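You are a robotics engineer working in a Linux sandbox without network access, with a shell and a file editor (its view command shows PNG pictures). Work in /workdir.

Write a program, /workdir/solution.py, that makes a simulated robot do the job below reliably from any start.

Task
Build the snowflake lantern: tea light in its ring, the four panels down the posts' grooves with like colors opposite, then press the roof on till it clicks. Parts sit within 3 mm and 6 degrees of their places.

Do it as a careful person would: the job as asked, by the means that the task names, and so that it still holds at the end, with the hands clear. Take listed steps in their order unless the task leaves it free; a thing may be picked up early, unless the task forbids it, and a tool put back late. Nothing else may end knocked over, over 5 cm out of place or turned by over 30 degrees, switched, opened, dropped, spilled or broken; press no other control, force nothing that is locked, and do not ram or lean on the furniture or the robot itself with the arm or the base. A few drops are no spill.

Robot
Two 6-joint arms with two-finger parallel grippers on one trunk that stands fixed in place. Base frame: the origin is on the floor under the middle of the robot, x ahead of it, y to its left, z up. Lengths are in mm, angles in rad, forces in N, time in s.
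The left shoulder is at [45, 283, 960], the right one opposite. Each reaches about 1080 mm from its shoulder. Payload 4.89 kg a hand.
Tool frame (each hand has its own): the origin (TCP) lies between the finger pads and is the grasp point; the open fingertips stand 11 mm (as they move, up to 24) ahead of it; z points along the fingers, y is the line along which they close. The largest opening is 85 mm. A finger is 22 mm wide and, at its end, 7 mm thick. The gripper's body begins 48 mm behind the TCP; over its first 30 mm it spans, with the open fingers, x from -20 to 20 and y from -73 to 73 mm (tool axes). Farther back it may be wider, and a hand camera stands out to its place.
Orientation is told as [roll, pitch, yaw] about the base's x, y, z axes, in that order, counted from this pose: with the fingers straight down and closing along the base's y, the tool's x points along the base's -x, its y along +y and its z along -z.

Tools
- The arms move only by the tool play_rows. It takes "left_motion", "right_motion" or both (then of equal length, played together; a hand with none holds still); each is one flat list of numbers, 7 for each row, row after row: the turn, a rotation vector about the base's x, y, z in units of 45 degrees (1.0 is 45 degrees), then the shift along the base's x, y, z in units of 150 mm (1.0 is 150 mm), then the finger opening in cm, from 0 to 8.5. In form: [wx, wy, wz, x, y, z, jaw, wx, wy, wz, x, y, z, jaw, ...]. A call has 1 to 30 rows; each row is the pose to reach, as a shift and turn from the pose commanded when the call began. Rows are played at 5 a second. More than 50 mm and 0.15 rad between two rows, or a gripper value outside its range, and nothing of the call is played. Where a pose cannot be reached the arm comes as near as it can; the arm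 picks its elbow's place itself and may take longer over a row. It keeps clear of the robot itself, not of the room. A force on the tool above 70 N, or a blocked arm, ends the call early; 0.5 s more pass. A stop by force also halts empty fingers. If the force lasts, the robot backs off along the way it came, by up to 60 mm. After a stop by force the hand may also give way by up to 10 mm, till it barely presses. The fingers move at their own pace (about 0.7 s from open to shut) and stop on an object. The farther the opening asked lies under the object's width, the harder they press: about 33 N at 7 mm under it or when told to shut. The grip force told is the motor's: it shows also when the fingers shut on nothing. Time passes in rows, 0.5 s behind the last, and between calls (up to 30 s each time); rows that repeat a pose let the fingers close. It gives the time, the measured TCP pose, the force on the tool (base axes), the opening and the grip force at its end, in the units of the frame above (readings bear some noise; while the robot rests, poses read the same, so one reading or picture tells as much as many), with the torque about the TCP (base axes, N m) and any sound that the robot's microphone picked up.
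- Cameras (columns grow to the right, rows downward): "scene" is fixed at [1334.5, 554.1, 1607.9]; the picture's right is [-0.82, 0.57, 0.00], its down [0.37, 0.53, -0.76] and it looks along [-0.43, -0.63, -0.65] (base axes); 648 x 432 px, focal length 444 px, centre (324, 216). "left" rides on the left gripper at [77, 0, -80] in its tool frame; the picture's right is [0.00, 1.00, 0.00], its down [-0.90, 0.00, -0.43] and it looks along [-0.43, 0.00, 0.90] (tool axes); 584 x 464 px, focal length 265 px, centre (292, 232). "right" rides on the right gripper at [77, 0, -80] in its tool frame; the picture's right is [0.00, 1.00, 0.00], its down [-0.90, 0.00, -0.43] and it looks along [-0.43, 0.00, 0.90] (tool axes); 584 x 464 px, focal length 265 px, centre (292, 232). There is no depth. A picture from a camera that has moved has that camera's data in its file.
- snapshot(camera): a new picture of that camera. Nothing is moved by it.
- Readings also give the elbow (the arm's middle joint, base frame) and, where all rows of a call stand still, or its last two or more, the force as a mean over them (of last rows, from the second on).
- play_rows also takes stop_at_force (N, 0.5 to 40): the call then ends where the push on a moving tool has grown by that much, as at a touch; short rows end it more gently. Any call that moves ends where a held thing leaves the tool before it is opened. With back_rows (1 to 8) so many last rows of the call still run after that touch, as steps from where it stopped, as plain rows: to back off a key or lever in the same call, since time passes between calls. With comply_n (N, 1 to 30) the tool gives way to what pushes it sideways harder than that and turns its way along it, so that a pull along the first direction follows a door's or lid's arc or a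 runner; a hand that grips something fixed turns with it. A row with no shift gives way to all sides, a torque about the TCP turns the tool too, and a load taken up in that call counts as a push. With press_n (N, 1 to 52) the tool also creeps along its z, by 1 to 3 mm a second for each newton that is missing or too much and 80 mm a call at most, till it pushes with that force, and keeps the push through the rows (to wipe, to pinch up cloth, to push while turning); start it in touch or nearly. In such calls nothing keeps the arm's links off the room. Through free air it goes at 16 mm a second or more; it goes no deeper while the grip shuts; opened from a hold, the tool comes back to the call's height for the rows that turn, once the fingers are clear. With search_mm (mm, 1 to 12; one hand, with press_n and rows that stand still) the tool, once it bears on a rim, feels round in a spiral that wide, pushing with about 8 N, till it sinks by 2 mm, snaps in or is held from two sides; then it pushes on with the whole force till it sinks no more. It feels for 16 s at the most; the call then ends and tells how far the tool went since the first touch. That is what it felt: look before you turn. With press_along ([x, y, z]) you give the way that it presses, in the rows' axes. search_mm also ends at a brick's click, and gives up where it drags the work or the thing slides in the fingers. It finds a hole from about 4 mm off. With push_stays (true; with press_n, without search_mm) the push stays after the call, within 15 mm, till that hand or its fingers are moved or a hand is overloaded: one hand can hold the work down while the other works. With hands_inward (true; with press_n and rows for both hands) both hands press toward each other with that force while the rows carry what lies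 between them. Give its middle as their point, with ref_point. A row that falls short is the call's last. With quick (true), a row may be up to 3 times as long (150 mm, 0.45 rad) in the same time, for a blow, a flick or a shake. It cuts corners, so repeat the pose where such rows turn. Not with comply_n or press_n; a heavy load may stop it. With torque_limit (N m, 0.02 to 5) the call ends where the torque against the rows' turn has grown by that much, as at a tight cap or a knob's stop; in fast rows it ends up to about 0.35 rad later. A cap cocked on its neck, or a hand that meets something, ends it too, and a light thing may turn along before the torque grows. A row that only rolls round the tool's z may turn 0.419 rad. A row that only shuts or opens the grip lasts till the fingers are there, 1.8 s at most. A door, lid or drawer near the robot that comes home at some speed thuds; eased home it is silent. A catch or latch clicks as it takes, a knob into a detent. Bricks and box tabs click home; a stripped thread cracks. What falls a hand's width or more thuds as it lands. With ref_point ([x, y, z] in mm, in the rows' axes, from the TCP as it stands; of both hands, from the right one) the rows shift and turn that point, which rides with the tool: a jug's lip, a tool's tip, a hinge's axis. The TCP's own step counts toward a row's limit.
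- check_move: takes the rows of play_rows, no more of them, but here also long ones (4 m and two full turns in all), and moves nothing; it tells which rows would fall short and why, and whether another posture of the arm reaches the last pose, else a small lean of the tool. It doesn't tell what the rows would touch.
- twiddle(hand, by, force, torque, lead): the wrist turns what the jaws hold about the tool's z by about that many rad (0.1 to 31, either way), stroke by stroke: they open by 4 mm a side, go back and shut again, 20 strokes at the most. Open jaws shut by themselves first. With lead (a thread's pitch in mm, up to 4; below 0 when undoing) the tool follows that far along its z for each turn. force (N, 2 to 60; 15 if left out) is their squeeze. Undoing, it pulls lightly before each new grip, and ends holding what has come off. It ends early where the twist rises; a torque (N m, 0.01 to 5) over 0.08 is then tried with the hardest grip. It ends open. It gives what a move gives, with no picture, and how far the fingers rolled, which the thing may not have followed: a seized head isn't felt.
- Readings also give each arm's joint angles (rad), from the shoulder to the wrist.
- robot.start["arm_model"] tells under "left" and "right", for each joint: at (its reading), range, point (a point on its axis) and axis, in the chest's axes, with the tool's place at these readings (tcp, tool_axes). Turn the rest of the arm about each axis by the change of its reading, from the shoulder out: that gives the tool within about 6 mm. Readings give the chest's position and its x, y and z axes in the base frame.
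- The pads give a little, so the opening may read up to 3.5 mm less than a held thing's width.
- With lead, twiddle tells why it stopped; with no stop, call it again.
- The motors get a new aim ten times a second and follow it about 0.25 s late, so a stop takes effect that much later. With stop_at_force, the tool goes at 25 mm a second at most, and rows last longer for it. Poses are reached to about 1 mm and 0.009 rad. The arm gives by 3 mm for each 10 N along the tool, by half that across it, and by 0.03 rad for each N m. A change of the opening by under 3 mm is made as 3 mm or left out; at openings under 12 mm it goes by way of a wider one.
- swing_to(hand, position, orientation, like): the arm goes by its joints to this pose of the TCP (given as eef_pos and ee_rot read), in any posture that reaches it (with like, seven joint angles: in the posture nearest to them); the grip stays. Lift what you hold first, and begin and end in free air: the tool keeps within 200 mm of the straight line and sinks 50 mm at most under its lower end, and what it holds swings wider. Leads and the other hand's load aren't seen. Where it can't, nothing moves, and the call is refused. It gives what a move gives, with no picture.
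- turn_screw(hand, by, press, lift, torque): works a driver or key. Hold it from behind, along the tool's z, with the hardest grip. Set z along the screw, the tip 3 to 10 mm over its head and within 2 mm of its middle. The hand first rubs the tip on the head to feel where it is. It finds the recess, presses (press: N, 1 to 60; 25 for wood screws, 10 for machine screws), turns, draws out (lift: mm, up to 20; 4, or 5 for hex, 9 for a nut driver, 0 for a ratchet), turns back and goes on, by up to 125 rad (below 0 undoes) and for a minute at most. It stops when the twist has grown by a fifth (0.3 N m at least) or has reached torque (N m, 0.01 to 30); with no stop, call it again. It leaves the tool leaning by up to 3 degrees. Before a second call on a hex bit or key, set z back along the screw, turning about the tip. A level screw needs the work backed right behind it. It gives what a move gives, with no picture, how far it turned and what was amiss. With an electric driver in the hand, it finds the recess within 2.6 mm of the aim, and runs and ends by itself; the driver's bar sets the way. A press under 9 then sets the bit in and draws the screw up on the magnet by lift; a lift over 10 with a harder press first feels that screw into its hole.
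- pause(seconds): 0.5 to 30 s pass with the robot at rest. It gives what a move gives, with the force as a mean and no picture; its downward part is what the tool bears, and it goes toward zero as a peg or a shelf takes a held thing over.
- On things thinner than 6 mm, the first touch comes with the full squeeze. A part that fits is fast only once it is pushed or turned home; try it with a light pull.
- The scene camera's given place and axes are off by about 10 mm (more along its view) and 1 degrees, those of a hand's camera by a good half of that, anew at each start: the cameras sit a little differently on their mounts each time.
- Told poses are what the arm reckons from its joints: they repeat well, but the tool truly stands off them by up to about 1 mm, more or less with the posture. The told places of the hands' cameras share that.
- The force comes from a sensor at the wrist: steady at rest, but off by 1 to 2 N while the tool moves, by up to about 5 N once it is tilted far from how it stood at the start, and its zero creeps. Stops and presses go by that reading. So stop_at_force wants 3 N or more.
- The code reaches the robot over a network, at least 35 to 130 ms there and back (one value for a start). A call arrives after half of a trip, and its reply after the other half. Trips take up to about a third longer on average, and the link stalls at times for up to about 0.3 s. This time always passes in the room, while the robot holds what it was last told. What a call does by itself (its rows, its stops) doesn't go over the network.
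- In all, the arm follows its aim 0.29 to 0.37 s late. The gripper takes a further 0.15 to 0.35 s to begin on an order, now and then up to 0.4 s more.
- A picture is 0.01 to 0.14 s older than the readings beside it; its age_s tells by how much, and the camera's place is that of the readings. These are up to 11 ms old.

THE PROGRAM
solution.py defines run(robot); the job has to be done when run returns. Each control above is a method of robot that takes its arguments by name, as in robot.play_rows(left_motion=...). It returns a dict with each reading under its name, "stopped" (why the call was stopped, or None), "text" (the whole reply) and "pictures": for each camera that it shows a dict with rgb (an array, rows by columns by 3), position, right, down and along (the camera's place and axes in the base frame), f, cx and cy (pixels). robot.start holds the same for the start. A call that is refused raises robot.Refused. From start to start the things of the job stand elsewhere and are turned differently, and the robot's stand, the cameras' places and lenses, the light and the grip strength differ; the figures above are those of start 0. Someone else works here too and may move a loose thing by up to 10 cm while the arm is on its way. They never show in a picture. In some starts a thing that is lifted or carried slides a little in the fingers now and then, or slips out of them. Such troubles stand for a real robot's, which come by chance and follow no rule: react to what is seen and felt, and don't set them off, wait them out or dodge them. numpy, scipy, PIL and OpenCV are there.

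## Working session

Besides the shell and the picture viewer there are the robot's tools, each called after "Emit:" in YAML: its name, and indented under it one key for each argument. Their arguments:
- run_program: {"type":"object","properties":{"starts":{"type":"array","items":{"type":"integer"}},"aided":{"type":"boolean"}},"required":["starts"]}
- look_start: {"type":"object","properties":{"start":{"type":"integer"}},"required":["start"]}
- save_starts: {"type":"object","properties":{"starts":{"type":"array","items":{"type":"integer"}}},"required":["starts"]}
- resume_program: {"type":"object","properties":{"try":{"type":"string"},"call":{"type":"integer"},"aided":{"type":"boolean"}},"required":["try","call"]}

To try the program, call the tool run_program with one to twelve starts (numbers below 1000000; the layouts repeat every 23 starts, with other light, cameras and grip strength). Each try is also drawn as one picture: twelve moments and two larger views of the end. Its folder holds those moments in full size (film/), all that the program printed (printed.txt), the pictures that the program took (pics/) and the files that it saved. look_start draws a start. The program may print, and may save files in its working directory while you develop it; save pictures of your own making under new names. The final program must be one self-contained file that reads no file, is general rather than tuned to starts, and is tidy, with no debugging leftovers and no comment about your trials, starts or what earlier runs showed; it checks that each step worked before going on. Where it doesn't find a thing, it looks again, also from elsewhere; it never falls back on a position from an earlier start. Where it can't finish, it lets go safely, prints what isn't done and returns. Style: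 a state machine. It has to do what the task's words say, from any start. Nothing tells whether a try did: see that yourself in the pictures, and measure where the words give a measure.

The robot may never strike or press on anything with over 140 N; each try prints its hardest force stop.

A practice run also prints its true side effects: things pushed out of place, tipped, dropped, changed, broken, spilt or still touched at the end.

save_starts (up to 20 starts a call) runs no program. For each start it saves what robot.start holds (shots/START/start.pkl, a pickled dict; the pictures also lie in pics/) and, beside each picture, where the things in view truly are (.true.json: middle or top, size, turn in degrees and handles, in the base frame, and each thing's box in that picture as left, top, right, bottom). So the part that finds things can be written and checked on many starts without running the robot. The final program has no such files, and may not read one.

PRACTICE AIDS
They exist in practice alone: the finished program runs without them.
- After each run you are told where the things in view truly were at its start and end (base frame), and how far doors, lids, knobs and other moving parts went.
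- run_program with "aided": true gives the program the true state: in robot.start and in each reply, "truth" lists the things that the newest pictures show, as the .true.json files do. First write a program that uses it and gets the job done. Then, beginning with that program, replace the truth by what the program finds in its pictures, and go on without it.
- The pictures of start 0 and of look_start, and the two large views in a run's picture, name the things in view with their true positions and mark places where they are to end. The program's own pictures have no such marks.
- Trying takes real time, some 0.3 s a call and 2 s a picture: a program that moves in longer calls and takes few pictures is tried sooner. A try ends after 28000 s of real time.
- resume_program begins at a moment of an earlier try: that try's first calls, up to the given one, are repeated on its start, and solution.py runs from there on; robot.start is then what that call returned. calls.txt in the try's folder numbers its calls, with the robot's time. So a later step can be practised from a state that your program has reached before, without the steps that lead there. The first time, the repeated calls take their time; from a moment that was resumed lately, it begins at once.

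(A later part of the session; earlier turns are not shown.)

```bash
cd /workdir; wc -l src/*.py dev/*.py; cat src/a_geometry.py src/b_fit.py
```

```text
   309 src/a_geometry.py
   230 src/b_fit.py
    66 src/c_find.py
   155 src/d_arm.py
   281 src/e_parts.py
   139 src/f_plan.py
   345 src/g_job.py
    44 dev/base.py
    77 dev/basedims.py
    19 dev/collect.py
    44 dev/geo.py
    38 dev/kin.py
    59 dev/lib.py
    16 dev/mont.py
     9 dev/overlay.py
     8 dev/pics.py
    25 dev/reach.py
    57 dev/rec.py
    19 dev/stats.py
    37 dev/t_cal.py
    75 dev/t_dims.py
    25 dev/t_find.py
    20 dev/t_flake.py
    25 dev/t_plan.py
    35 dev/t_rack.py
    15 dev/t_servo.py
    20 dev/t_servo2.py
    16 dev/t_servo3.py
    33 dev/t_servo4.py
    20 dev/t_spot.py
  2261 total
"""Builds the snowflake lantern: tea light, four panels, roof.

Every part is known by its shape. Its pose comes from fitting the shape's
edges to the pictures of the hand cameras. While one hand holds a part over its
place, the other hand looks on, so that part and lantern are measured together.
Lengths are in mm, angles in degrees, poses are 4 x 4 matrices.
"""
import itertools
from collections import Counter, defaultdict, namedtuple
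from functools import cached_property, lru_cache

import cv2
import numpy as np
from numpy.linalg import inv, norm
from scipy.ndimage import binary_dilation, binary_fill_holes, label
from scipy.optimize import least_squares
from scipy.spatial import ConvexHull
from scipy.spatial.distance import cdist
from scipy.spatial.transform import Rotation

# ---------------------------------------------------------------- poses

X, Y, Z = np.eye(3)


def shift(*offset):
    matrix = np.eye(4)
    matrix[:3, 3] = np.ravel(offset)
    return matrix


def rotation(vector):
    """The turn by a rotation vector in degrees."""
    matrix = np.eye(4)
    matrix[:3, :3] = cv2.Rodrigues(np.radians(np.asarray(vector, float)))[0]
    return matrix


def twist(six):
    return shift(six[:3]) @ rotation(six[3:])


def untwist(pose):
    return np.r_[pose[:3, 3], Rotation.from_matrix(pose[:3, :3]).as_rotvec(degrees=True)]


def carry(pose, points):
    return np.asarray(points, float) @ pose[:3, :3].T + pose[:3, 3]


def placed(pose, position):
    """The orientation of pose at another position."""
    return shift(position - pose[:3, 3]) @ pose


def unit(vector):
    return vector / np.maximum(norm(vector, axis=-1, keepdims=True), 1e-9)


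def angle(a, b):
    return np.degrees(np.arctan2(norm(np.cross(a, b)), np.dot(a, b)))


def swing(a, b):
    """The shortest turn from direction a to direction b, as a rotation vector."""
    return unit(np.cross(a, b)) * angle(a, b)


def gap(a, b):
    """Distance and angle between two poses."""
    six = untwist(inv(a) @ b)
    return norm(six[:3]), norm(six[3:])


def heading(vector):
    return np.degrees(np.arctan2(vector[1], vector[0]))


def span(limit, step):
    count = int(limit / step)
    return np.arange(-count, count + 1) * float(step)


# ---------------------------------------------------------------- shapes

FINGERS_DOWN = rotation(180 * Y)


def box(x0, x1, y0, y1, z0, z1):
    return np.array(list(itertools.product((x0, x1), (y0, y1), (z0, z1))), float)


def circle(radius, z, count):
    turn = np.arange(count) * 2 * np.pi / count
    return np.c_[radius * np.cos(turn), radius * np.sin(turn), np.full(count, float(z))]


def cylinder(radius, z0, z1):
    return np.vstack([circle(radius, z0, 12), circle(radius, z1, 12)])


def square(half, z):
    return np.array([(half, half, z), (-half, half, z), (-half, -half, z), (half, -half, z)], float)


def line(a, b, count):
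    """Samples of a straight edge: rows of point and direction."""
    a, b = np.asarray(a, float), np.asarray(b, float)
    share = ((np.arange(count) + 0.5) / count - 0.5) * max(0.2, 1 - 2 / norm(b - a)) + 0.5
    return np.c_[a + share[:, None] * (b - a), np.tile(unit(b - a), (count, 1))]


def outline(corners, count):
    return np.vstack([line(a, b, count) for a, b in zip(corners, np.roll(corners, -1, 0))])


def rim(radius, z, count):
    points = circle(radius, z, count)
    return np.c_[points, unit(np.cross(Z, points))]


class Shape:
    """Convex solids with what pictures show of them: edges, round flanks and points of known colour."""

    def __init__(self, solids, edges=(), flanks=(), paint=None):
        self.solids, self.flanks, self.paint = solids, flanks, paint or {}
        self.edges = np.vstack([np.empty((0, 6)), *edges])
        faces = [np.unique(ConvexHull(solid).equations.round(5), axis=0) for solid in solids]
        self.planes = np.vstack(faces)
        self.firsts = np.cumsum([0] + [len(face) for face in faces[:-1]])
        self.corners = np.vstack(solids)

    def features(self, eye):
        """The edge samples for a camera at eye, and which of them show as pale stripes."""
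        samples = [self.edges]
        for (r0, z0), (r1, z1), count in self.flanks:
            slope = (r1 - r0) / (z1 - z0)
            cosine = (r0 + slope * (eye[2] - z0)) / max(norm(eye[:2]), 1e-6)
            for side in (1, -1) if abs(cosine) < 0.95 else ():
                turn = np.arctan2(eye[1], eye[0]) + side * np.arccos(cosine)
                out = np.array([np.cos(turn), np.sin(turn), 0])
                samples.append(line(r0 * out + z0 * Z, r1 * out + z1 * Z, count))
        samples = np.vstack(samples)
        return samples, np.zeros(len(samples), bool)

    def painted(self, eye):
        """For each colour, the points that have it for a camera at eye."""
        return self.paint

    def hides(self, points, eye, grow):
        """Which points are hidden from the eye by the solids, grown by so much."""
        depth = points @ self.planes[:, :3].T + self.planes[:, 3] - grow
        rate = (eye - points) @ self.planes[:, :3].T + 1e-12
        cross = -depth / rate
        enter = np.maximum.reduceat(np.where(rate < 0, cross, 0), self.firsts, axis=1)
        leave = np.minimum.reduceat(np.where(rate > 0, cross, 1), self.firsts, axis=1)
        return (np.maximum(enter, 0) < np.minimum(leave, 1)).any(1)

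    def distance(self, points):
        """For each point, a lower bound of its distance from the solids."""
        depth = points @ self.planes[:, :3].T + self.planes[:, 3]
        return np.maximum.reduceat(depth, self.firsts, axis=1).min(1)

    @cached_property
    def skin(self):
        """Points all over the surface, for clearance checks."""
        points = []
        for solid in self.solids:
            for a, b, c in solid[ConvexHull(solid).simplices]:
                count = int(max(norm(a - b), norm(b - c), norm(c - a)) / 4) + 1
                i, j = np.triu_indices(count + 1)
                points.append(a + np.outer(i, b - c) / count + np.outer(j, c - a) / count)
        points = np.vstack(points)
        keep = np.unique(np.floor(points / 6), axis=0, return_index=True)[1]
        return np.vstack([points[keep], self.corners])


# The lantern's frame has its origin under the middle of its base, on the board.
FLOOR, POST_TOP = 12.0, 107.0
GROOVE_LINE, RING_RADIUS, RING_TOP = 41.0, 19.05, 18.0
BOARD_HALF, BOARD_THICKNESS = np.array([95.0, 280.0]), 9.0
RACKS = [np.array([x, y, 0.0]) for y in (114, 222) for x in (-44, 44)]
RACK_TOP = 16.0
PANEL_HALF, PANEL_HEIGHT = 38.0, 94.0
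LIGHT_RADIUS, LIGHT_BODY, LIGHT_HEIGHT = 18.4, 16.1, 35.0
ROOF_HALF, ROOF_SEAT, KNOB_RADIUS, KNOB_FOOT, KNOB_TOP = 56.25, 100.7, 8.0, 37.6, 55.0


def base_shape():
    inner, outer, lip, cheek, deep = 35.1, 46.95, 39.6, 42.4, 38.5
    section = np.array([(inner, inner), (lip, inner), (lip, deep), (cheek, deep), (cheek, inner),
                        (outer, inner), (outer, outer), (inner, outer), (inner, cheek),
                        (deep, cheek), (deep, lip), (inner, lip)])
    solids = [box(-52, 52, -52, 52, 0, FLOOR - 0.7)]
    edges = [outline(square(52, FLOOR - 0.7), 20), rim(RING_RADIUS, RING_TOP, 32), rim(22.25, RING_TOP, 32)]
    for signs in itertools.product((1, -1), repeat=2):
        corners = section * signs
        for i, corner in enumerate(corners):
            edges.append(line([*corner, POST_TOP], [*corners[(i + 1) % 12], POST_TOP], 5 if i in (5, 6) else 1))
            if i in (0, 1, 4, 5, 6, 7, 8, 11):
                edges.append(line([*corner, FLOOR], [*corner, POST_TOP], 10))
        for part in ((inner, lip, inner, lip), (deep, outer, deep, outer),
                     (cheek, outer, inner, outer), (inner, outer, cheek, outer)):
            solids.append(box(*part, 0, POST_TOP) * [*signs, 1])
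    return Shape(solids, edges)


def board_shape():
    (a, b), low = BOARD_HALF, -BOARD_THICKNESS
    racks = [box(-7, 7, -45, 45, 0, RACK_TOP) + rack for rack in RACKS]
    return Shape([box(-a, a, -b, b, low, 0), box(-170, 900, -900, 900, low - 30, low), *racks])


def light_shape():
    flame = [(2.6, LIGHT_BODY + 1), (4.0, 22.0), (0.8, LIGHT_HEIGHT - 0.5)]
    return Shape([cylinder(LIGHT_RADIUS, 0, LIGHT_BODY), np.vstack([circle(*ring, 6) for ring in flame])],
                 [rim(LIGHT_RADIUS, LIGHT_BODY, 48), rim(LIGHT_RADIUS, 1, 40)],
                 [((LIGHT_RADIUS, 1), (LIGHT_RADIUS, LIGHT_BODY - 1), 5), ((4.3, 24.0), (1.85, 33.0), 5)],
                 {"yellow": np.outer((21, 23, 25, 27), Z), "cream": circle(13, 12, 12)})


def roof_shape():
    eave, peak = square(ROOF_HALF, 9.65), square(7.0, KNOB_FOOT)
    return Shape([np.vstack([square(ROOF_HALF, 7.0), eave, peak]), box(-50, 50, -50, 50, 0, 7.5),
                  cylinder(KNOB_RADIUS, KNOB_FOOT - 1, KNOB_TOP)],
                 [outline(eave, 20), rim(KNOB_RADIUS - 0.5, KNOB_TOP, 12),
                  *[line(a, b, 8) for a, b in zip(eave, peak)]],
                 [((KNOB_RADIUS, KNOB_FOOT + 2), (KNOB_RADIUS, KNOB_TOP - 2), 6)],
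                 {"yellow": np.vstack([circle(44, 12, 16), circle(28, 20, 8)])})


class PanelShape(Shape):
    """A sheet in the x-z plane, standing on its origin, with a pale snowflake and a pale core."""

    MIDDLE = np.array([0, 0, PANEL_HEIGHT / 2])
    RIM = np.array([(-1, 0, -1), (1, 0, -1), (1, 0, 1), (-1, 0, 1)]) * [PANEL_HALF, 0, PANEL_HEIGHT / 2]
    FLAKE_SPREAD = 14.0

    def __init__(self):
        def sixfold(*spots):
            return np.array([carry(rotation((turn + 60 * k) * Y), radius * Z) for radius, turn in spots for k in range(6)])

        flake = sixfold((5, 30), (13, 0), (28, 0), (23, 17), (23, -17))
        ground = np.vstack([sixfold((15, 30), (30, 30)), outline(self.RIM * [0.9, 0, 0.92], 6)[:, :3]])
        super().__init__([box(-PANEL_HALF, PANEL_HALF, -1, 1, 0, PANEL_HEIGHT)], [outline(self.RIM + self.MIDDLE, 24)],
                         paint={"pale": flake + self.MIDDLE, "panel": ground + self.MIDDLE})

    def features(self, eye):
        samples = self.edges.copy()
        sight = eye - samples[:, :3]
        facing = (np.cross(samples[:, 3:], -Y) * sight).sum(1)
        breadth = 2 * facing / np.hypot(facing, eye[1]) / norm(sight, axis=1)
        edge_on = abs(unit(eye - self.MIDDLE)[1]) < 0.17
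        stripes = (breadth > 0.01) | edge_on
        samples[:, 1] = np.sign(eye[1]) * np.where(facing > 0, 0.4, 1.0) * ~stripes
        shown = ~stripes | (facing > 0.15 * norm(sight, axis=1))
        return samples[shown], stripes[shown]

    def painted(self, eye):
        if abs(unit(eye - self.MIDDLE)[1]) < 0.3:
            return {}
        return {colour: points + np.sign(eye[1]) * Y for colour, points in self.paint.items()}


def fingertips(opening):
    """How far the fingertips stand ahead of the TCP."""
    return 24 - 13 * (opening / 85) ** 2


@lru_cache(maxsize=None)
def hand_shape(opening, with_camera=True):
    tip, pad = fingertips(opening), opening / 2
    finger = [box(-11, 11, pad, pad + 7, tip - 38, tip), box(-10, 10, pad + 6, pad + 14, tip - 42, tip - 6),
              np.vstack([box(-14, 14, pad, pad + 16, tip - 40, tip - 37),
                         box(-15, 15, pad, pad + 34, tip - 52, tip - 46),
                         box(-20, 20, 3, 66 + 0.08 * opening, -82, -66)])]
    solids = finger + [solid * [1, -1, 1] for solid in finger]
    solids += [box(-20, 20, -42, 42, -105, -48), cylinder(43, -290, -100), box(-57, -30, -19, 19, -128, -82)]
    return Shape(solids + [box(35, 100, -16, 16, -125, -80)] * with_camera)


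BASE, BOARD, LIGHT, ROOF, PANEL = base_shape(), board_shape(), light_shape(), roof_shape(), PanelShape()


class Body:
    """A shape at a pose."""

    def __init__(self, shape, pose):
        self.shape, self.pose = shape, pose

    def hides(self, points, eye, grow):
        local = inv(self.pose)
        return self.shape.hides(carry(local, points), carry(local, eye), grow)

    def distance(self, points):
        return self.shape.distance(carry(inv(self.pose), points))


def clearance(shape, pose, obstacles, enough=15.0):
    """How near the shape at this pose comes to the obstacles, up to enough."""
    points = carry(pose, shape.skin)
    least = enough
    for body in obstacles:
        local, corners = carry(inv(body.pose), points), body.shape.corners
        near = local[((local > corners.min(0) - least) & (local < corners.max(0) + least)).all(1)]
        if len(near):
            least = min(least, body.shape.distance(near).min())
    return least


# ---------------------------------------------------------------- fitting shapes to pictures

Fit = namedtuple("Fit", "support count")


class View:
    """A picture, its camera's pose, and the hands that stand in its way."""

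    def __init__(self, picture, mount=np.eye(4), hands=(), tool=None):
        axes = np.array([picture["right"], picture["down"], picture["along"]], float).T
        self.told = shift(picture["position"])
        self.told[:3, :3] = Rotation.from_matrix(axes).as_matrix()
        self.pose = self.told @ mount
        self.focal = picture["f"]
        self.centre = np.array([picture["cx"], picture["cy"]]) - 0.5
        rgb = np.asarray(picture["rgb"], np.float32)
        self.rgb = rgb * np.float32(170 / max(np.percentile(rgb, 90), 20))
        self.size = np.array(rgb.shape[1::-1])
        self.hands, self.tool = hands, tool

    @property
    def eye(self):
        return self.pose[:3, 3]

    def project(self, points):
        local = (points - self.eye) @ self.pose[:3, :3]
        return local[..., :2] / np.maximum(local[..., 2:], 1e-3) * self.focal + self.centre

    def rays(self, pixels):
        return unit(np.c_[(pixels - self.centre) / self.focal, np.ones(len(pixels))] @ self.pose[:3, :3].T)

    def inside(self, pixels):
        return ((pixels > 4) & (pixels < self.size - 5)).all(-1)

    def sees(self, points, scene, body=None):
        """Which points lie in the picture and are not hidden."""
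        seen = self.inside(self.project(points))
        blockers = [(hand, 1.5) for hand in self.hands]
        blockers += [(other, -0.3 if other is body or other.shape is BOARD else 0.5) for other in scene]
        for blocker, grow in blockers:
            if seen.any():
                seen[seen] = ~blocker.hides(points[seen], self.eye, grow)
        return seen

    def read(self, image, pixels):
        """An image of this view's size at whole pixels."""
        at = np.clip(np.rint(pixels), 0, self.size - 1).astype(int)
        return image[at[..., 1], at[..., 0]]

    def features(self, body, scene):
        """The body's edge samples in sight: points, pixels, normals in the picture, stripe or not."""
        samples, stripes = body.shape.features(carry(inv(body.pose), self.eye))
        points, along = carry(body.pose, samples[:, :3]), samples[:, 3:] @ body.pose[:3, :3].T
        seen = self.sees(points, [body] + [other for other in scene if other is not body], body)
        seen &= norm(np.cross(unit(points - self.eye), along), axis=1) > 0.12
        points, pixels = points[seen], self.project(points[seen])
        along = unit(self.project(points + 0.1 * along[seen]) - pixels)
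        return points, pixels, along[:, ::-1] * [-1, 1], stripes[seen]

    def paint(self, body, scene):
        """For each of the body's colours, its points in sight."""
        others = [other for other in scene if other is not body]
        for colour, points in body.shape.painted(carry(inv(body.pose), self.eye)).items():
            points = carry(body.pose, points)
            yield colour, points[self.sees(points, others)]

    @cached_property
    def contrast(self):
        """How clear an edge is at each pixel, for eight directions of its normal."""
        smooth = cv2.GaussianBlur(self.rgb, (0, 0), 1.0)
        dx, dy = cv2.Sobel(smooth, -1, 1, 0) / 8, cv2.Sobel(smooth, -1, 0, 1) / 8
        across = np.dstack([norm(dx * np.cos(turn) + dy * np.sin(turn), axis=2)
                            for turn in np.arange(8, dtype=np.float32) * np.float32(np.pi / 8)])
        clear = np.maximum(across - np.roll(across, 4, axis=2), 0)
        return clear / (clear + 10)

    @cached_property
    def colours(self):
        """Masks of the colours that the parts have."""
        red, green, blue = np.log(cv2.GaussianBlur(self.rgb, (0, 0), 0.8) + 8).transpose(2, 0, 1)
        warm, sunny = red - green, green - blue
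        masks = {"red": (warm > 0.55) & (sunny < 0.3),
                 "green": (warm < -0.28) & (sunny > 0.05),
                 "yellow": (warm > 0.05) & (warm < 0.45) & (sunny > 0.33),
                 "white": (np.abs(warm + 0.02) < 0.09) & (np.abs(sunny) < 0.1) & (green > 4.7),
                 "cream": (np.abs(warm - 0.02) < 0.1) & (np.abs(sunny - 0.11) < 0.13) & (green > 4.2)}
        masks["panel"] = masks["red"] | masks["green"]
        masks["pale"] = ~masks["panel"]
        return masks

    def shows(self, colour, points):
        """Whether the picture has this colour at each of the points."""
        pixels = self.project(points)
        return self.read(self.colours[colour], pixels) & self.inside(pixels)

    def blobs(self, colour, height, smallest, largest):
        """Where patches of a colour lie if they are at that height, for sizes in a range (mm)."""
        _, _, stats, middles = cv2.connectedComponentsWithStats(self.colours[colour].astype(np.uint8))
        found = []
        for area, ray in zip(stats[1:, cv2.CC_STAT_AREA], self.rays(middles[1:])):
            if area >= 5 and ray[2] < -0.2:
                point = self.eye + ray * (height - self.eye[2]) / ray[2]
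                size = np.sqrt(area) * ((point - self.eye) @ self.pose[:3, 2]) / self.focal
                found += [point] * bool(smallest < size < largest)
        return found

    def find_edges(self, pixels, normals, reach, stripes):
        """How far along each normal the picture's edge or stripe lies, and how clear it is."""
        steps = span(reach + 2.5, 0.5)
        profile = 0
        for aside in (-1, 0, 1):
            at = (pixels + aside * normals[:, ::-1] * [-1, 1])[:, None] + steps[:, None] * normals[:, None]
            profile += cv2.remap(self.rgb, at.astype(np.float32), None, cv2.INTER_CUBIC,
                                 borderMode=cv2.BORDER_REPLICATE) / 3
        pale, steps = profile.min(2), steps[3:-3]
        ridge = np.maximum(pale[:, 3:-3] - (pale[:, :-6] + pale[:, 6:]) / 2, 0)
        ridge *= pale[:, 3:-3] > np.maximum(pale[:, :-6], pale[:, 6:]) - 0.5 * ridge
        signal = np.where(stripes[:, None], ridge, norm(profile[:, 4:-2] - profile[:, 2:-4], axis=2))
        middle = signal[:, 1:-1]
        peaks = (middle >= signal[:, :-2]) & (middle > signal[:, 2:]) & (middle > 7)
        merit = peaks * np.sqrt(middle) * np.exp(-0.5 * (steps[1:-1] / reach) ** 2)
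        rows, best = np.arange(len(pixels)), merit.argmax(1) + 1
        before, peak, after = (signal[rows, best + k] for k in (-1, 0, 1))
        offset = steps[best] + 0.25 * (before - after) / np.minimum(before - 2 * peak + after, -1e-6)
        return offset, peak * (merit.max(1) > 0)

    def agreement(self, body, scene):
        """The share of the body's edge samples that the picture confirms, and their number."""
        _, pixels, normals, stripes = self.features(body, scene)
        if not len(pixels):
            return Fit(0.0, 0)
        offset, strength = self.find_edges(pixels, normals, 1.5, stripes)
        return Fit(float(np.mean((np.abs(offset) < 0.8) & (strength > 0))), len(pixels))


def agreement(body, views, scene):
    fits = [view.agreement(body, scene) for view in views]
    count = sum(fit.count for fit in fits)
    return Fit(sum(fit.support * fit.count for fit in fits) / max(count, 1), count)


def colour_shares(body, views, scene, moves=np.eye(4)[None]):
    """For each of the body's colours in sight, and each small move in the room, the share of points that show it."""
    hits = defaultdict(list)
    for view in views:
        for colour, points in view.paint(body, scene):
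            hits[colour].append(view.shows(colour, moved(moves, points)))
    hits = {colour: np.hstack(found) for colour, found in hits.items()}
    return {colour: found.mean(1) for colour, found in hits.items() if found.shape[1] >= 3}


def moved(moves, points):
    return points @ moves[:, :3, :3].transpose(0, 2, 1) + moves[:, None, :3, 3]


def match(body, views, scene, moves):
    """For each small move of the body in the room, how well its edges and colours then match the pictures."""
    total, count = np.zeros(len(moves)), 0
    for view in views:
        points, _, normals, _ = view.features(body, scene)
        every = max(1, len(points) // 150)
        points, normals = points[::every], normals[::every]
        direction = np.rint(np.arctan2(normals[:, 1], normals[:, 0]) * 8 / np.pi).astype(int) % 8
        pixels = view.project(moved(moves, points))
        at = np.clip(np.rint(pixels), 0, view.size - 1).astype(int)
        total += (view.contrast[at[..., 1], at[..., 0], direction] * view.inside(pixels)).sum(1)
        count += len(points)
    shares = colour_shares(body, views, scene, moves)
    return total / max(count, 1) + (np.prod(list(shares.values()), axis=0) if shares else 0)


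def search(body, views, scene, *ranges, frame=None):
    """Moves the body to the best of a grid of shifts and turns (six ranges) in a frame, or in its own."""
    frame = body.pose if frame is None else frame
    grid = np.array(list(itertools.product(*ranges)), float)
    moves = np.tile(np.eye(4), (len(grid), 1, 1))
    moves[:, :3, :3] = Rotation.from_rotvec(grid[:, 3:], degrees=True).as_matrix()
    moves[:, :3, 3] = grid[:, :3]
    moves = frame @ moves @ inv(frame)
    scores = np.concatenate([match(body, views, scene, moves[i:i + 4000]) for i in range(0, len(moves), 4000)])
    scores -= 0.02 * norm(grid / np.maximum(np.abs(grid).max(0), 1), axis=1)
    body.pose = moves[scores.argmax()] @ body.pose
    return scores.max()


def adjust(bodies, views, scene, doubts, reaches=(4, 3, 2.5, 2, 1.5, 1.5)):
    """Fits poses to the edges of the bodies in the views.

    doubts names the bodies and views that may move, each with six standard
    deviations in its own frame. Returns the covariance of them all.
    """
    free = list(doubts)
    starts = [thing.pose for thing in free]
    prior = np.diag(np.concatenate([np.asarray(doubts[thing], float) ** -2 for thing in free]))
    normal = prior
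    for reach in reaches:
        rows, misses, weights = [np.empty((0, len(prior)))], [[]], [[]]
        for view, body in itertools.product(views, bodies):
            points, pixels, normals, stripes = view.features(body, scene)
            if not len(points):
                continue
            offset, strength = view.find_edges(pixels, normals, reach, stripes)
            local = (points - view.eye) @ view.pose[:3, :3]
            slope = np.c_[normals, -(normals * local[:, :2]).sum(1) / local[:, 2]] * view.focal / local[:, 2:]
            slope = slope @ view.pose[:3, :3].T
            row = np.zeros((len(points), len(prior)))
            for thing, sign in ((body, 1), (view, -1)):
                if thing in doubts:
                    axes, i = thing.pose[:3, :3], 6 * free.index(thing)
                    lever = np.radians(np.cross(points - thing.pose[:3, 3], slope))
                    row[:, i:i + 6] = sign * np.c_[slope @ axes, lever @ axes]
            rows.append(row)
            misses.append(offset)
            weights.append(strength / (strength + 15))
        rows, misses, weights = np.vstack(rows), np.concatenate(misses), np.concatenate(weights)
        drift = np.concatenate([untwist(inv(start) @ thing.pose) for start, thing in zip(starts, free)])
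        step = np.zeros(len(prior))
        for _ in range(5):
            weighted = rows.T * weights / (1 + ((misses - rows @ step) / (0.3 * reach)) ** 2) / 0.6 ** 2
            normal = weighted @ rows + prior
            step = np.linalg.solve(normal, weighted @ misses - prior @ drift)
        for i, thing in enumerate(free):
            thing.pose = thing.pose @ twist(step[6 * i:6 * i + 6])
    return inv(normal)


def doubt(mm, degrees):
    return [mm] * 3 + [degrees] * 3
```

```bash
cd /workdir; cat src/c_find.py src/d_arm.py
```

```text
# ---------------------------------------------------------------- finding the lantern

IN_RACKS = [shift(rack) @ rotation(90 * Z) for rack in RACKS]
PANEL_FACE = np.array([(x, 0, z) for x in (-32, 32) for z in (28, 48, 68, 88)] + [(0, 0, 89)], float)
STILL = [0]


def spot_lantern(view):
    """The pose at which a white floor and four racked panels match the picture's colours best."""
    floor = np.vstack([circle(10, FLOOR, 4), circle(30, FLOOR, 8)])
    places = np.stack(np.meshgrid(span(350, 7) + 750, span(500, 7), span(100, 20) + 800), -1).reshape(-1, 3)
    places = places[view.shows("white", places + FLOOR * Z)]
    places = places[view.shows("white", places[:, None] + floor).mean(1) > 0.6]
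    best, best_pose = 0.0, None
    for yaw in range(0, 360, 4):
        turn, rest, score = rotation(yaw * Z), places, np.zeros(len(places))
        for rack in IN_RACKS:
            share = view.shows("panel", rest[:, None] + carry(turn @ rack, PANEL_FACE)).mean(1)
            rest, score = rest[share > 0.3], (score + share)[share > 0.3]
        score += view.shows("white", rest[:, None] + carry(turn, outline(square(47, FLOOR), 4)[:, :3])).mean(1)
        if len(rest) and score.max() > best:
            best, best_pose = score.max(), shift(rest[score.argmax()]) @ turn
    return best_pose


def fixtures(pose):
    """The board and the racked panels that go with a lantern at this pose."""
    return [Body(BOARD, pose)] + [Body(PANEL, pose @ rack) for rack in IN_RACKS]


class Sighting:
    """Where an arm's camera stood, seen from the lantern's base, and how sure that is."""

    def __init__(self, arm, view, guess, rough):
        base, scene = Body(BASE, guess), fixtures(guess)
        if rough:
            search(base, [view], scene, span(24, 2), span(24, 2), span(32, 4), STILL, STILL, span(4, 2))
        search(base, [view], scene, span(8, 1), span(8, 1), span(9, 1.5), STILL, STILL, STILL)
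        scene = fixtures(base.pose)
        covariance = adjust([base], [view], scene, {view: doubt(10, 1.5)}, (3, 2.5, 2, 2, 1.5, 1.5, 1.5))
        fit = view.agreement(base, scene)
        self.good = fit.support > 0.66 and fit.count > 100
        self.arm, self.view, self.camera = arm, view, inv(base.pose) @ view.pose
        self.weight = inv(np.linalg.cholesky(covariance + np.diag(doubt(0.3, 0.05)) ** 2))


def calibrate(arms, sightings, guess):
    """Finds how the cameras sit on their mounts, and returns the pose of the lantern's base."""
    doubts = np.array([200, 200, 200, 0.3, 0.3, 30] + doubt(6, 0.5) * len(arms))

    def misses(values):
        base, *mounts = (twist(six) for six in values.reshape(-1, 6))
        return np.concatenate([values / doubts] + [
            seen.weight @ untwist(inv(guess @ base @ seen.camera) @ seen.view.told @ mounts[arms.index(seen.arm)])
            for seen in sightings])

    solution = least_squares(misses, np.zeros(len(doubts)), loss="soft_l1", f_scale=2)
    base, *mounts = (twist(six) for six in solution.x.reshape(-1, 6))
    for arm, mount in zip(arms, mounts):
        arm.mount = mount
    base = guess @ base
    base = shift(base[:3, 3]) @ rotation(heading(base[:3, 0]) * Z)
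    for seen in sightings:
        seen.view.pose = base @ seen.camera
    return base

# ---------------------------------------------------------------- arms

CAMERA = np.array([77.0, 0.0, -80.0])
CLEAR_SIGHT = unit(np.array([-0.22, 0.0, 1.0]))


def tool_pose(position, yaw, lean):
    """Fingers down and turned by yaw, then leaned so that they point away from the camera's side."""
    return shift(position) @ rotation(yaw * Z) @ rotation(-lean * Y) @ FINGERS_DOWN


def looking_at(target, yaw, lean, distance):
    """The tool pose whose camera has the target in the part of its picture that the fingers leave free."""
    return tool_pose(target, yaw, lean) @ shift(-CAMERA - distance * CLEAR_SIGHT)


def between(a, b, share):
    """A pose on the way from a to b. The wrist never winds through the backward direction."""
    parts = []
    for pose in (a, b):
        tilt = swing(-Z, pose[:3, 2])
        parts.append(np.r_[pose[:3, 3], tilt, heading(-(rotation(-tilt) @ pose)[:3, 0])])
    mix = parts[0] + share * (parts[1] - parts[0])
    return shift(mix[:3]) @ rotation(mix[3:6]) @ rotation(mix[6] * Z) @ FINGERS_DOWN


def way(a, b, step=40.0):
    """The poses from a to b, at most one row apart."""
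    halves = [between(a, b, k / 8) for k in range(9)]
    turn = max(gap(p, q)[1] for p, q in zip(halves, halves[1:])) * 8
    count = int(max(gap(a, b)[0] / step, turn / 7.5)) + 1
    return [between(a, b, k / count) for k in range(1, count + 1)]


class Reach:
    """What an arm can reach with its elbow up, and where its links then lie, from the robot's arm model."""

    def __init__(self, model, chest):
        points, axes = np.array(model["point"]) + chest, np.array(model["axis"])
        self.foot = points[0]
        self.offsets = (points - points[0]) @ axes[1]
        self.hand = (np.array(model["tcp"]) + chest - points[5]) @ model["tool_axes"][2]
        self.wrist = abs((points[6] - points[5]) @ axes[5])
        self.upper, self.fore = (norm(np.cross(points[j] - points[i], axes[1])) for i, j in ((1, 3), (3, 4)))

    def plane(self, pose):
        """The normal of the arm's plane, the wrist's direction, and the forearm's end as seen from the shoulder."""
        centre = pose[:3, 3] - self.hand * pose[:3, 2] - self.foot
        bearing = np.arctan2(centre[1], centre[0]) - np.arcsin(self.offsets[5] / max(norm(centre[:2]), 250))
        across = np.array([-np.sin(bearing), np.cos(bearing), 0])
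        out = np.cross(pose[:3, 2], across)
        return across, out, centre - self.wrist * unit(out) - self.offsets[5] * across

    def spare(self, pose):
        """The length that the arm has to spare at this pose; below 0 it is out of reach."""
        _, out, end = self.plane(pose)
        if norm(end[:2]) < 200 or norm(out) < 0.45 or angle(unit(out), -pose[:3, 0]) > 150:
            return -100.0
        return self.upper + self.fore - norm(end)

    def links(self, pose):
        """Points along the middle of the arm's links."""
        across, out, end = self.plane(pose)
        along = min(self.upper, (self.upper ** 2 - self.fore ** 2 + end @ end) / (2 * norm(end)))
        elbow = along * unit(end) + np.sqrt(self.upper ** 2 - along ** 2) * np.cross(unit(end), across)
        joints = [(0 * Z, 1), (elbow, 1), (elbow, 3), (end, 4), (end, 5), (end + self.wrist * unit(out), 5)]
        chain = [self.foot + point + self.offsets[joint] * across for point, joint in joints]
        chain.append(carry(pose, -60 * Z))
        return np.vstack([np.linspace(a, b, int(norm(b - a) / 30) + 2) for a, b in zip(chain, chain[1:])])


class Arm:
    """One arm with its hand and camera."""

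    def __init__(self, rig, name, side):
        self.rig, self.name, self.side = rig, name, side
        self.reach = Reach(rig.robot.start["arm_model"][name], np.array(rig.reading["chest position"]))
        self.mount = np.eye(4)
        self.aim, self.jaw = self.pose, 85.0
        self.home = tool_pose(self.reach.foot + [420, -60 * side, 170], 0, 0)

    @property
    def pose(self):
        turn = Rotation.from_euler("xyz", self.rig.reading[self.name + "_ee_rot"]).as_rotvec(degrees=True)
        return shift(self.rig.reading[self.name + "_eef_pos"]) @ rotation(turn) @ FINGERS_DOWN

    @property
    def opening(self):
        return self.rig.reading[self.name + "_grip_width"]

    @property
    def force(self):
        return np.array(self.rig.reading[self.name + "_force"])

    def hand(self, with_camera=True):
        return Body(hand_shape(round(self.opening), with_camera), self.pose)

    def rows(self, poses):
        """The poses as rows, which count from the pose that the arm aims at."""
        rows = []
        for pose in poses:
            turn = untwist(pose @ inv(self.aim))[3:]
            rows += [*(turn / 45), *((pose[:3, 3] - self.aim[:3, 3]) / 150), self.jaw / 10]
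        return [float(value) for value in rows]

    def note_aim(self, goal):
        """Estimates the aim: near the goal if the tool got there, else where the tool is."""
        miss = untwist(inv(goal) @ self.pose)
        arrived = norm(miss[:3]) < 2 and norm(miss[3:]) < 1 and not self.rig.reading["stopped"]
        self.aim = goal @ twist(0.35 * miss) if arrived else self.pose

    def play(self, poses, **options):
        """Plays the poses and tells why they ended early, if they did: "stopped" or "short"."""
        for first in range(0, len(poses), 30):
            batch = poses[first:first + 30]
            motion = {self.name + "_motion": self.rows(batch)}
            reading = self.rig.reading = self.rig.robot.play_rows(**motion, **options)
            self.note_aim(batch[-1])
            self.rig.clicked |= any(word in str(reading.get("heard")) for word in ("snap", "click"))
            if reading["stopped"]:
                return "stopped"
            if "out of reach" in reading["text"]:
                return "short"
        return None

    def move(self, *goals, step=40.0, **options):
        poses, last = [], self.aim
        for goal in goals:
            poses += way(last, goal, step)
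            last = goal
        return self.play(poses, **options)

    def slide(self, offset, step=40.0, **options):
        return self.move(shift(offset) @ self.aim, step=step, **options)

    def set_jaw(self, opening):
        self.jaw = opening
        self.play([self.aim])

    def look(self):
        picture = self.rig.robot.snapshot(camera=self.name)["pictures"][self.name]
        return View(picture, self.mount, [arm.hand(arm is not self) for arm in self.rig.arms], self.pose)


class Rig:
    """The robot with its latest reading."""

    def __init__(self, robot):
        self.robot, self.reading, self.clicked = robot, robot.start, False
        self.arms = [Arm(self, "left", 1), Arm(self, "right", -1)]

    def other(self, arm):
        return self.arms[arm is self.arms[0]]
```

```bash
cd /workdir; cat src/e_parts.py
```

```text
# ---------------------------------------------------------------- the parts

Grip = namedtuple("Grip", "cost pose")
QUARTERS = [rotation(90 * k * Z) for k in range(4)]
GROOVES = [quarter @ shift(0, GROOVE_LINE, FLOOR) for quarter in QUARTERS]


def upended(point, direction):
    """A frame at the point with its z along the direction."""
    return shift(point) @ rotation(swing(Z, direction) if direction[2] > -0.999 else 180 * X)


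class Part(Body):
    """A thing to be built in. Its pose is None while it is carried, or its place is unknown.

    Seats are told in the base's frame, rests in the board's, grips as tool poses in the part's frame.
    Each kind has its width in the fingers, the opening that takes it, the height of its seat's mouth,
    and the distance that it can slide in the fingers without falling.
    """

    purity, held_doubts, held_spins = 0.5, [2, 2, 2, 1.5, 1.5, 3], STILL

    def __init__(self, shape, name):
        super().__init__(shape, None)
        self.name, self.seat = name, None

    @property
    def centre(self):
        return carry(self.pose, self.middle)

    def in_sight(self, views, scene):
        return agreement(self, views, scene).count >= 20

    def confirmed(self, views, scene):
        """Whether the pictures show the part's edges and colours at its pose."""
        fit, shares = agreement(self, views, scene), colour_shares(self, views, scene)
        return fit.count >= 20 and fit.support > 0.55 and all(share > self.purity for share in shares.values())

    def refit(self, views, scene, leeway):
        """Corrects the pose by about so many mm; it stays as it was if the pictures do not show the part there."""
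        before = self.pose
        if leeway > 1:
            search(self, views, scene, *[span(leeway, 1)] * 3, STILL, STILL, STILL)
        adjust([self], views, scene, {self: doubt(leeway, 1.5 * leeway)})
        if not self.confirmed(views, scene):
            self.pose = before
        return self.pose is not before

    def spot(self, views, scene):
        """Looks for the part anywhere around the board."""
        self.pose = None
        for view in views:
            for pose in self.guesses(view, scene):
                self.pose = pose
                self.close_in(view, views, scene)
                if self.refit(views, scene, 3) and self.identify(views, scene):
                    return True
                self.pose = None
        return False

    def close_in(self, view, views, scene):
        """Finds the distance and the tilt that one picture left open."""
        search(self, views, scene, span(2, 2), span(2, 2), span(24, 2), STILL, STILL, STILL,
               frame=upended(self.centre, unit(view.eye - self.centre)))
        search(self, views, scene, *[span(2, 2)] * 3, *self.tilts, frame=self.pose @ shift(self.middle))

    def identify(self, views, scene):
        """Whether all the colours that mark the part are in sight."""
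        return len(colour_shares(self, views, scene)) == len(self.shape.paint)

    def patches(self, view, colour, scene, smallest, largest):
        found = view.blobs(colour, scene.board.pose[2, 3] + self.middle[2], smallest, largest)
        return [point for point in found if scene.includes(point)]

    def error(self, seat):
        """How far (mm) and by how much (degrees) the part is off a seat."""
        return gap(seat @ shift(self.middle), self.pose @ shift(self.middle))

    def note_seat(self, base):
        """Notes the seat in which the part lies, if it lies in one."""
        fitting = [seat for seat in self.all_seats if np.less(self.error(base.pose @ seat), (3, 5)).all()]
        self.seat = fitting[0] if fitting else None

    def aligned(self, pose):
        """The part's pose, told as near to that one as its symmetry allows."""
        return self.pose

    def settled(self, hold, grip):
        """Its pose in the tool's frame, as far as the pads allow that one."""
        return hold

    def seats(self, grip):
        return self.all_seats

    def rests(self, grip):
        """Where it can be put down for a new grip."""
        return [shift(x, y, 0) @ placed(seat, 0)
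                for x in (-55, 0, 55) for y in (-240, -180, -120) for seat in self.seats(grip)]


def best_poses(scored, count):
    return [pose for _, pose in sorted(scored, key=lambda item: -item[0])[:count]]


class Light(Part):
    middle, tilts = np.array([0, 0, 23.0]), (span(15, 5), span(15, 5), STILL)
    width, opening, mouth, slack = 37.0, 50.0, RING_TOP, 10.0
    all_seats = [shift(FLOOR * Z) @ quarter for quarter in QUARTERS]
    AXES = [Z] + [rotation(turn * Z)[:3, :3] @ rotation(tilt * Y)[:3, 2]
                  for tilt, step in ((22, 60), (90, 20)) for turn in range(0, 360, step)]

    def __init__(self):
        super().__init__(LIGHT, "tea light")

    def guesses(self, view, scene):
        scored = []
        for flame in self.patches(view, "yellow", scene, 2.5, 15):
            if view.shows("cream", flame + circle(9, -7, 12)).mean() < 0.4 or not view.sees(flame[None], scene)[0]:
                continue
            for axis in self.AXES:
                body = Body(LIGHT, upended(flame, axis) @ shift(-self.middle))
                score = search(body, [view], scene, span(3, 1), span(3, 1), span(20, 20), STILL, STILL, STILL,
                               frame=upended(flame, unit(view.eye - flame)))
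                scored.append((score, body.pose))
        return best_poses(scored, 4)

    def error(self, seat):
        return gap(seat @ shift(8 * Z), self.pose @ shift(8 * Z))[0], angle(seat[:3, 2], self.pose[:3, 2])

    def aligned(self, pose):
        return self.pose @ rotation(heading((inv(self.pose) @ pose)[:3, 0]) * Z)

    def grips(self):
        """The fingertips stay high enough on its wall to leave room for the ring."""
        return [Grip(abs(lean) / 8, tool_pose([0, 0, 6.3 + 0.1 * abs(lean)], yaw, lean)
                     @ shift(-fingertips(self.width) * Z))
                for yaw in range(0, 360, 15) for lean in range(-10, 46, 5)]

    def seats(self, grip):
        """The fingers close toward the gaps between the posts."""
        return [seat @ rotation(-heading(grip[:3, 1]) * Z) for seat in self.all_seats]


class Roof(Part):
    middle, tilts = np.array([0, 0, 20.0]), (span(9, 3), span(9, 3), STILL)
    width, opening, mouth, slack = 2 * KNOB_RADIUS, 36.0, POST_TOP, 16.0
    all_seats = [shift(ROOF_SEAT * Z) @ quarter for quarter in QUARTERS]
    held_spins = span(10, 1)

    def __init__(self):
        super().__init__(ROOF, "roof")

    def guesses(self, view, scene):
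        scored = []
        for patch in self.patches(view, "yellow", scene, 40, 170):
            body = Body(ROOF, shift(patch - self.middle))
            score = search(body, [view], scene, span(33, 3), span(33, 3), STILL, STILL, STILL, span(45, 3))
            scored.append((score, body.pose))
        return best_poses(scored, 2)

    def grips(self):
        return [Grip(lean / 6, tool_pose([0, 0, KNOB_FOOT + 2 + 0.15 * lean], yaw, lean)
                     @ shift(-fingertips(self.width) * Z))
                for yaw in range(0, 360, 15) for lean in range(0, 36, 5)]


class Panel(Part):
    middle, tilts = PANEL.MIDDLE, (span(12, 3), span(4, 2), span(12, 3))
    width, opening, mouth, slack = 2.0, 24.0, POST_TOP, 44.0
    all_seats = [groove @ turn for groove in GROOVES for turn in QUARTERS[::2]]
    purity, held_doubts = 0.7, [4, 0.7, 4, 0.15, 4, 0.15]

    def __init__(self):
        super().__init__(PANEL, "panel")
        self.colour = self.groove = None

    def stand_in(self, place, views, scene):
        """Looks for the panel in a rack or a pair of grooves."""
        self.pose = place
        search(self, views, scene, span(8, 1), span(2, 1), span(2, 2), span(3, 1.5), STILL, STILL)
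        if not (self.refit(views, scene, 1) and self.identify(views, scene)):
            self.pose = None
        return self.pose is not None

    def spot(self, views, scene):
        places = [scene.board.pose @ rack for rack in IN_RACKS] + [scene.base.pose @ groove for groove in GROOVES]
        return any(self.stand_in(place, views, scene) for place in places) or super().spot(views, scene)

    def guesses(self, view, scene):
        """Distance and slant follow from the size and the squash of a snowflake in the picture."""
        holes = binary_fill_holes(view.colours["panel"]) & view.colours["pale"]
        labels, count = label(binary_dilation(holes, iterations=2))
        scored = []
        for pixels in (np.argwhere(holes & (labels == k + 1))[:, ::-1] for k in range(count)):
            if len(pixels) < 150:
                continue
            rays = view.rays(pixels)
            sight = upended(view.eye, unit(rays.mean(0)))
            (narrow, wide), axes = np.linalg.eigh(np.cov((rays @ sight[:3, :2]).T))
            flake = sight @ shift(PANEL.FLAKE_SPREAD / np.sqrt(wide) * Z)
            slant = np.degrees(np.arccos(np.sqrt(narrow / wide))) * np.r_[axes[:, 1], 0]
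            for side in (1, -1) if scene.includes(flake[:3, 3]) and not scene.taken(flake[:3, 3], self) else ():
                frame = flake @ rotation(side * slant) @ rotation(90 * X)
                body = Body(PANEL, frame @ shift(-self.middle))
                score = search(body, [view], [], *[span(2, 2)] * 3, STILL, span(90, 4), STILL, frame=frame)
                upright = rotation(180 * Y * (body.pose[2, 2] < 0))
                scored.append((score, body.pose @ shift(self.middle) @ upright @ shift(-self.middle)))
        return best_poses(scored, 4)

    def identify(self, views, scene):
        """Makes sure that it is not another panel, and notes its colour."""
        if not super().identify(views, scene) or scene.taken(self.centre, self):
            return False
        ground = [(view, dict(view.paint(self, scene)).get("panel", np.empty((0, 3)))) for view in views]
        self.colour = max(("red", "green"), key=lambda name: sum(view.shows(name, at).sum() for view, at in ground))
        self.name = self.colour + " panel"
        return True

    def note_seat(self, base):
        super().note_seat(base)
        if self.seat is not None:
            self.groove = int(np.argmin([gap(self.seat, groove)[0] for groove in GROOVES]))

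    def settled(self, hold, grip):
        """It lies flat between the pads."""
        return twist(untwist(hold @ grip) * [1, 0, 1, 0, 1, 0]) @ inv(grip)

    def grips(self):
        """A deep grip is surer; the fingers cross the top edge near its middle."""
        return [Grip(lean / 10 + extra, shift(0, 0, PANEL_HEIGHT - depth) @ rotation(yaw * Z)
                     @ tool_pose(lean * (depth - 10) / 80 * X, 0, lean))
                for depth, extra in ((20, 0), (8, 2)) for yaw in (0, 180) for lean in range(0, 36, 5)]

    def seats(self, grip):
        return [GROOVES[self.groove] @ turn for turn in QUARTERS[::2]]

    def rests(self, grip):
        return [rack @ turn for rack in IN_RACKS for turn in QUARTERS[::2]]


class Scene:
    """What is known of the things on the table. Iterating gives the bodies whose place is known."""

    def __init__(self):
        self.base, self.board = Body(BASE, None), Body(BOARD, None)
        self.light, self.panels, self.roof = Light(), [Panel() for _ in RACKS], Roof()
        self.parts = [self.light, *self.panels, self.roof]

    def __iter__(self):
        return (body for body in (self.base, self.board, *self.parts) if body.pose is not None)

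    def without(self, part):
        return [body for body in self if body is not part]

    @property
    def top(self):
        return max(carry(body.pose, body.shape.corners)[:, 2].max() for body in self)

    def includes(self, point):
        """Whether the point is on or around the board."""
        return (np.abs(carry(inv(self.board.pose), point) - 50 * Z) < [*BOARD_HALF + 200, 120]).all()

    def taken(self, point, panel):
        """Whether another panel has its middle at this point."""
        return any(norm(other.centre - point) < 15 for other in self.without(panel) if other.shape is PANEL)

    def follow_base(self, views):
        """Fits the base, with what is built in, and the cameras to the pictures; tells whether it was found."""
        base, before = self.base, self.base.pose
        for reach, step, turn in ((0, 1, 0), (8, 1, 3), (120, 3, 24)):
            search(base, views, self, span(reach, step), span(reach, step), STILL, STILL, STILL, span(turn, 3))
            doubts = {base: [3, 3, 0.1, 0.02, 0.02, 2], **{view: doubt(1, 0.2) for view in views}}
            adjust([base], views, self, doubts, (3, 2.5, 2, 1.5))
            if agreement(base, views, self).support > 0.6:
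                for part in self.parts:
                    if part.seat is not None:
                        part.pose = base.pose @ part.seat
                return True
            base.pose = before
        return False
```

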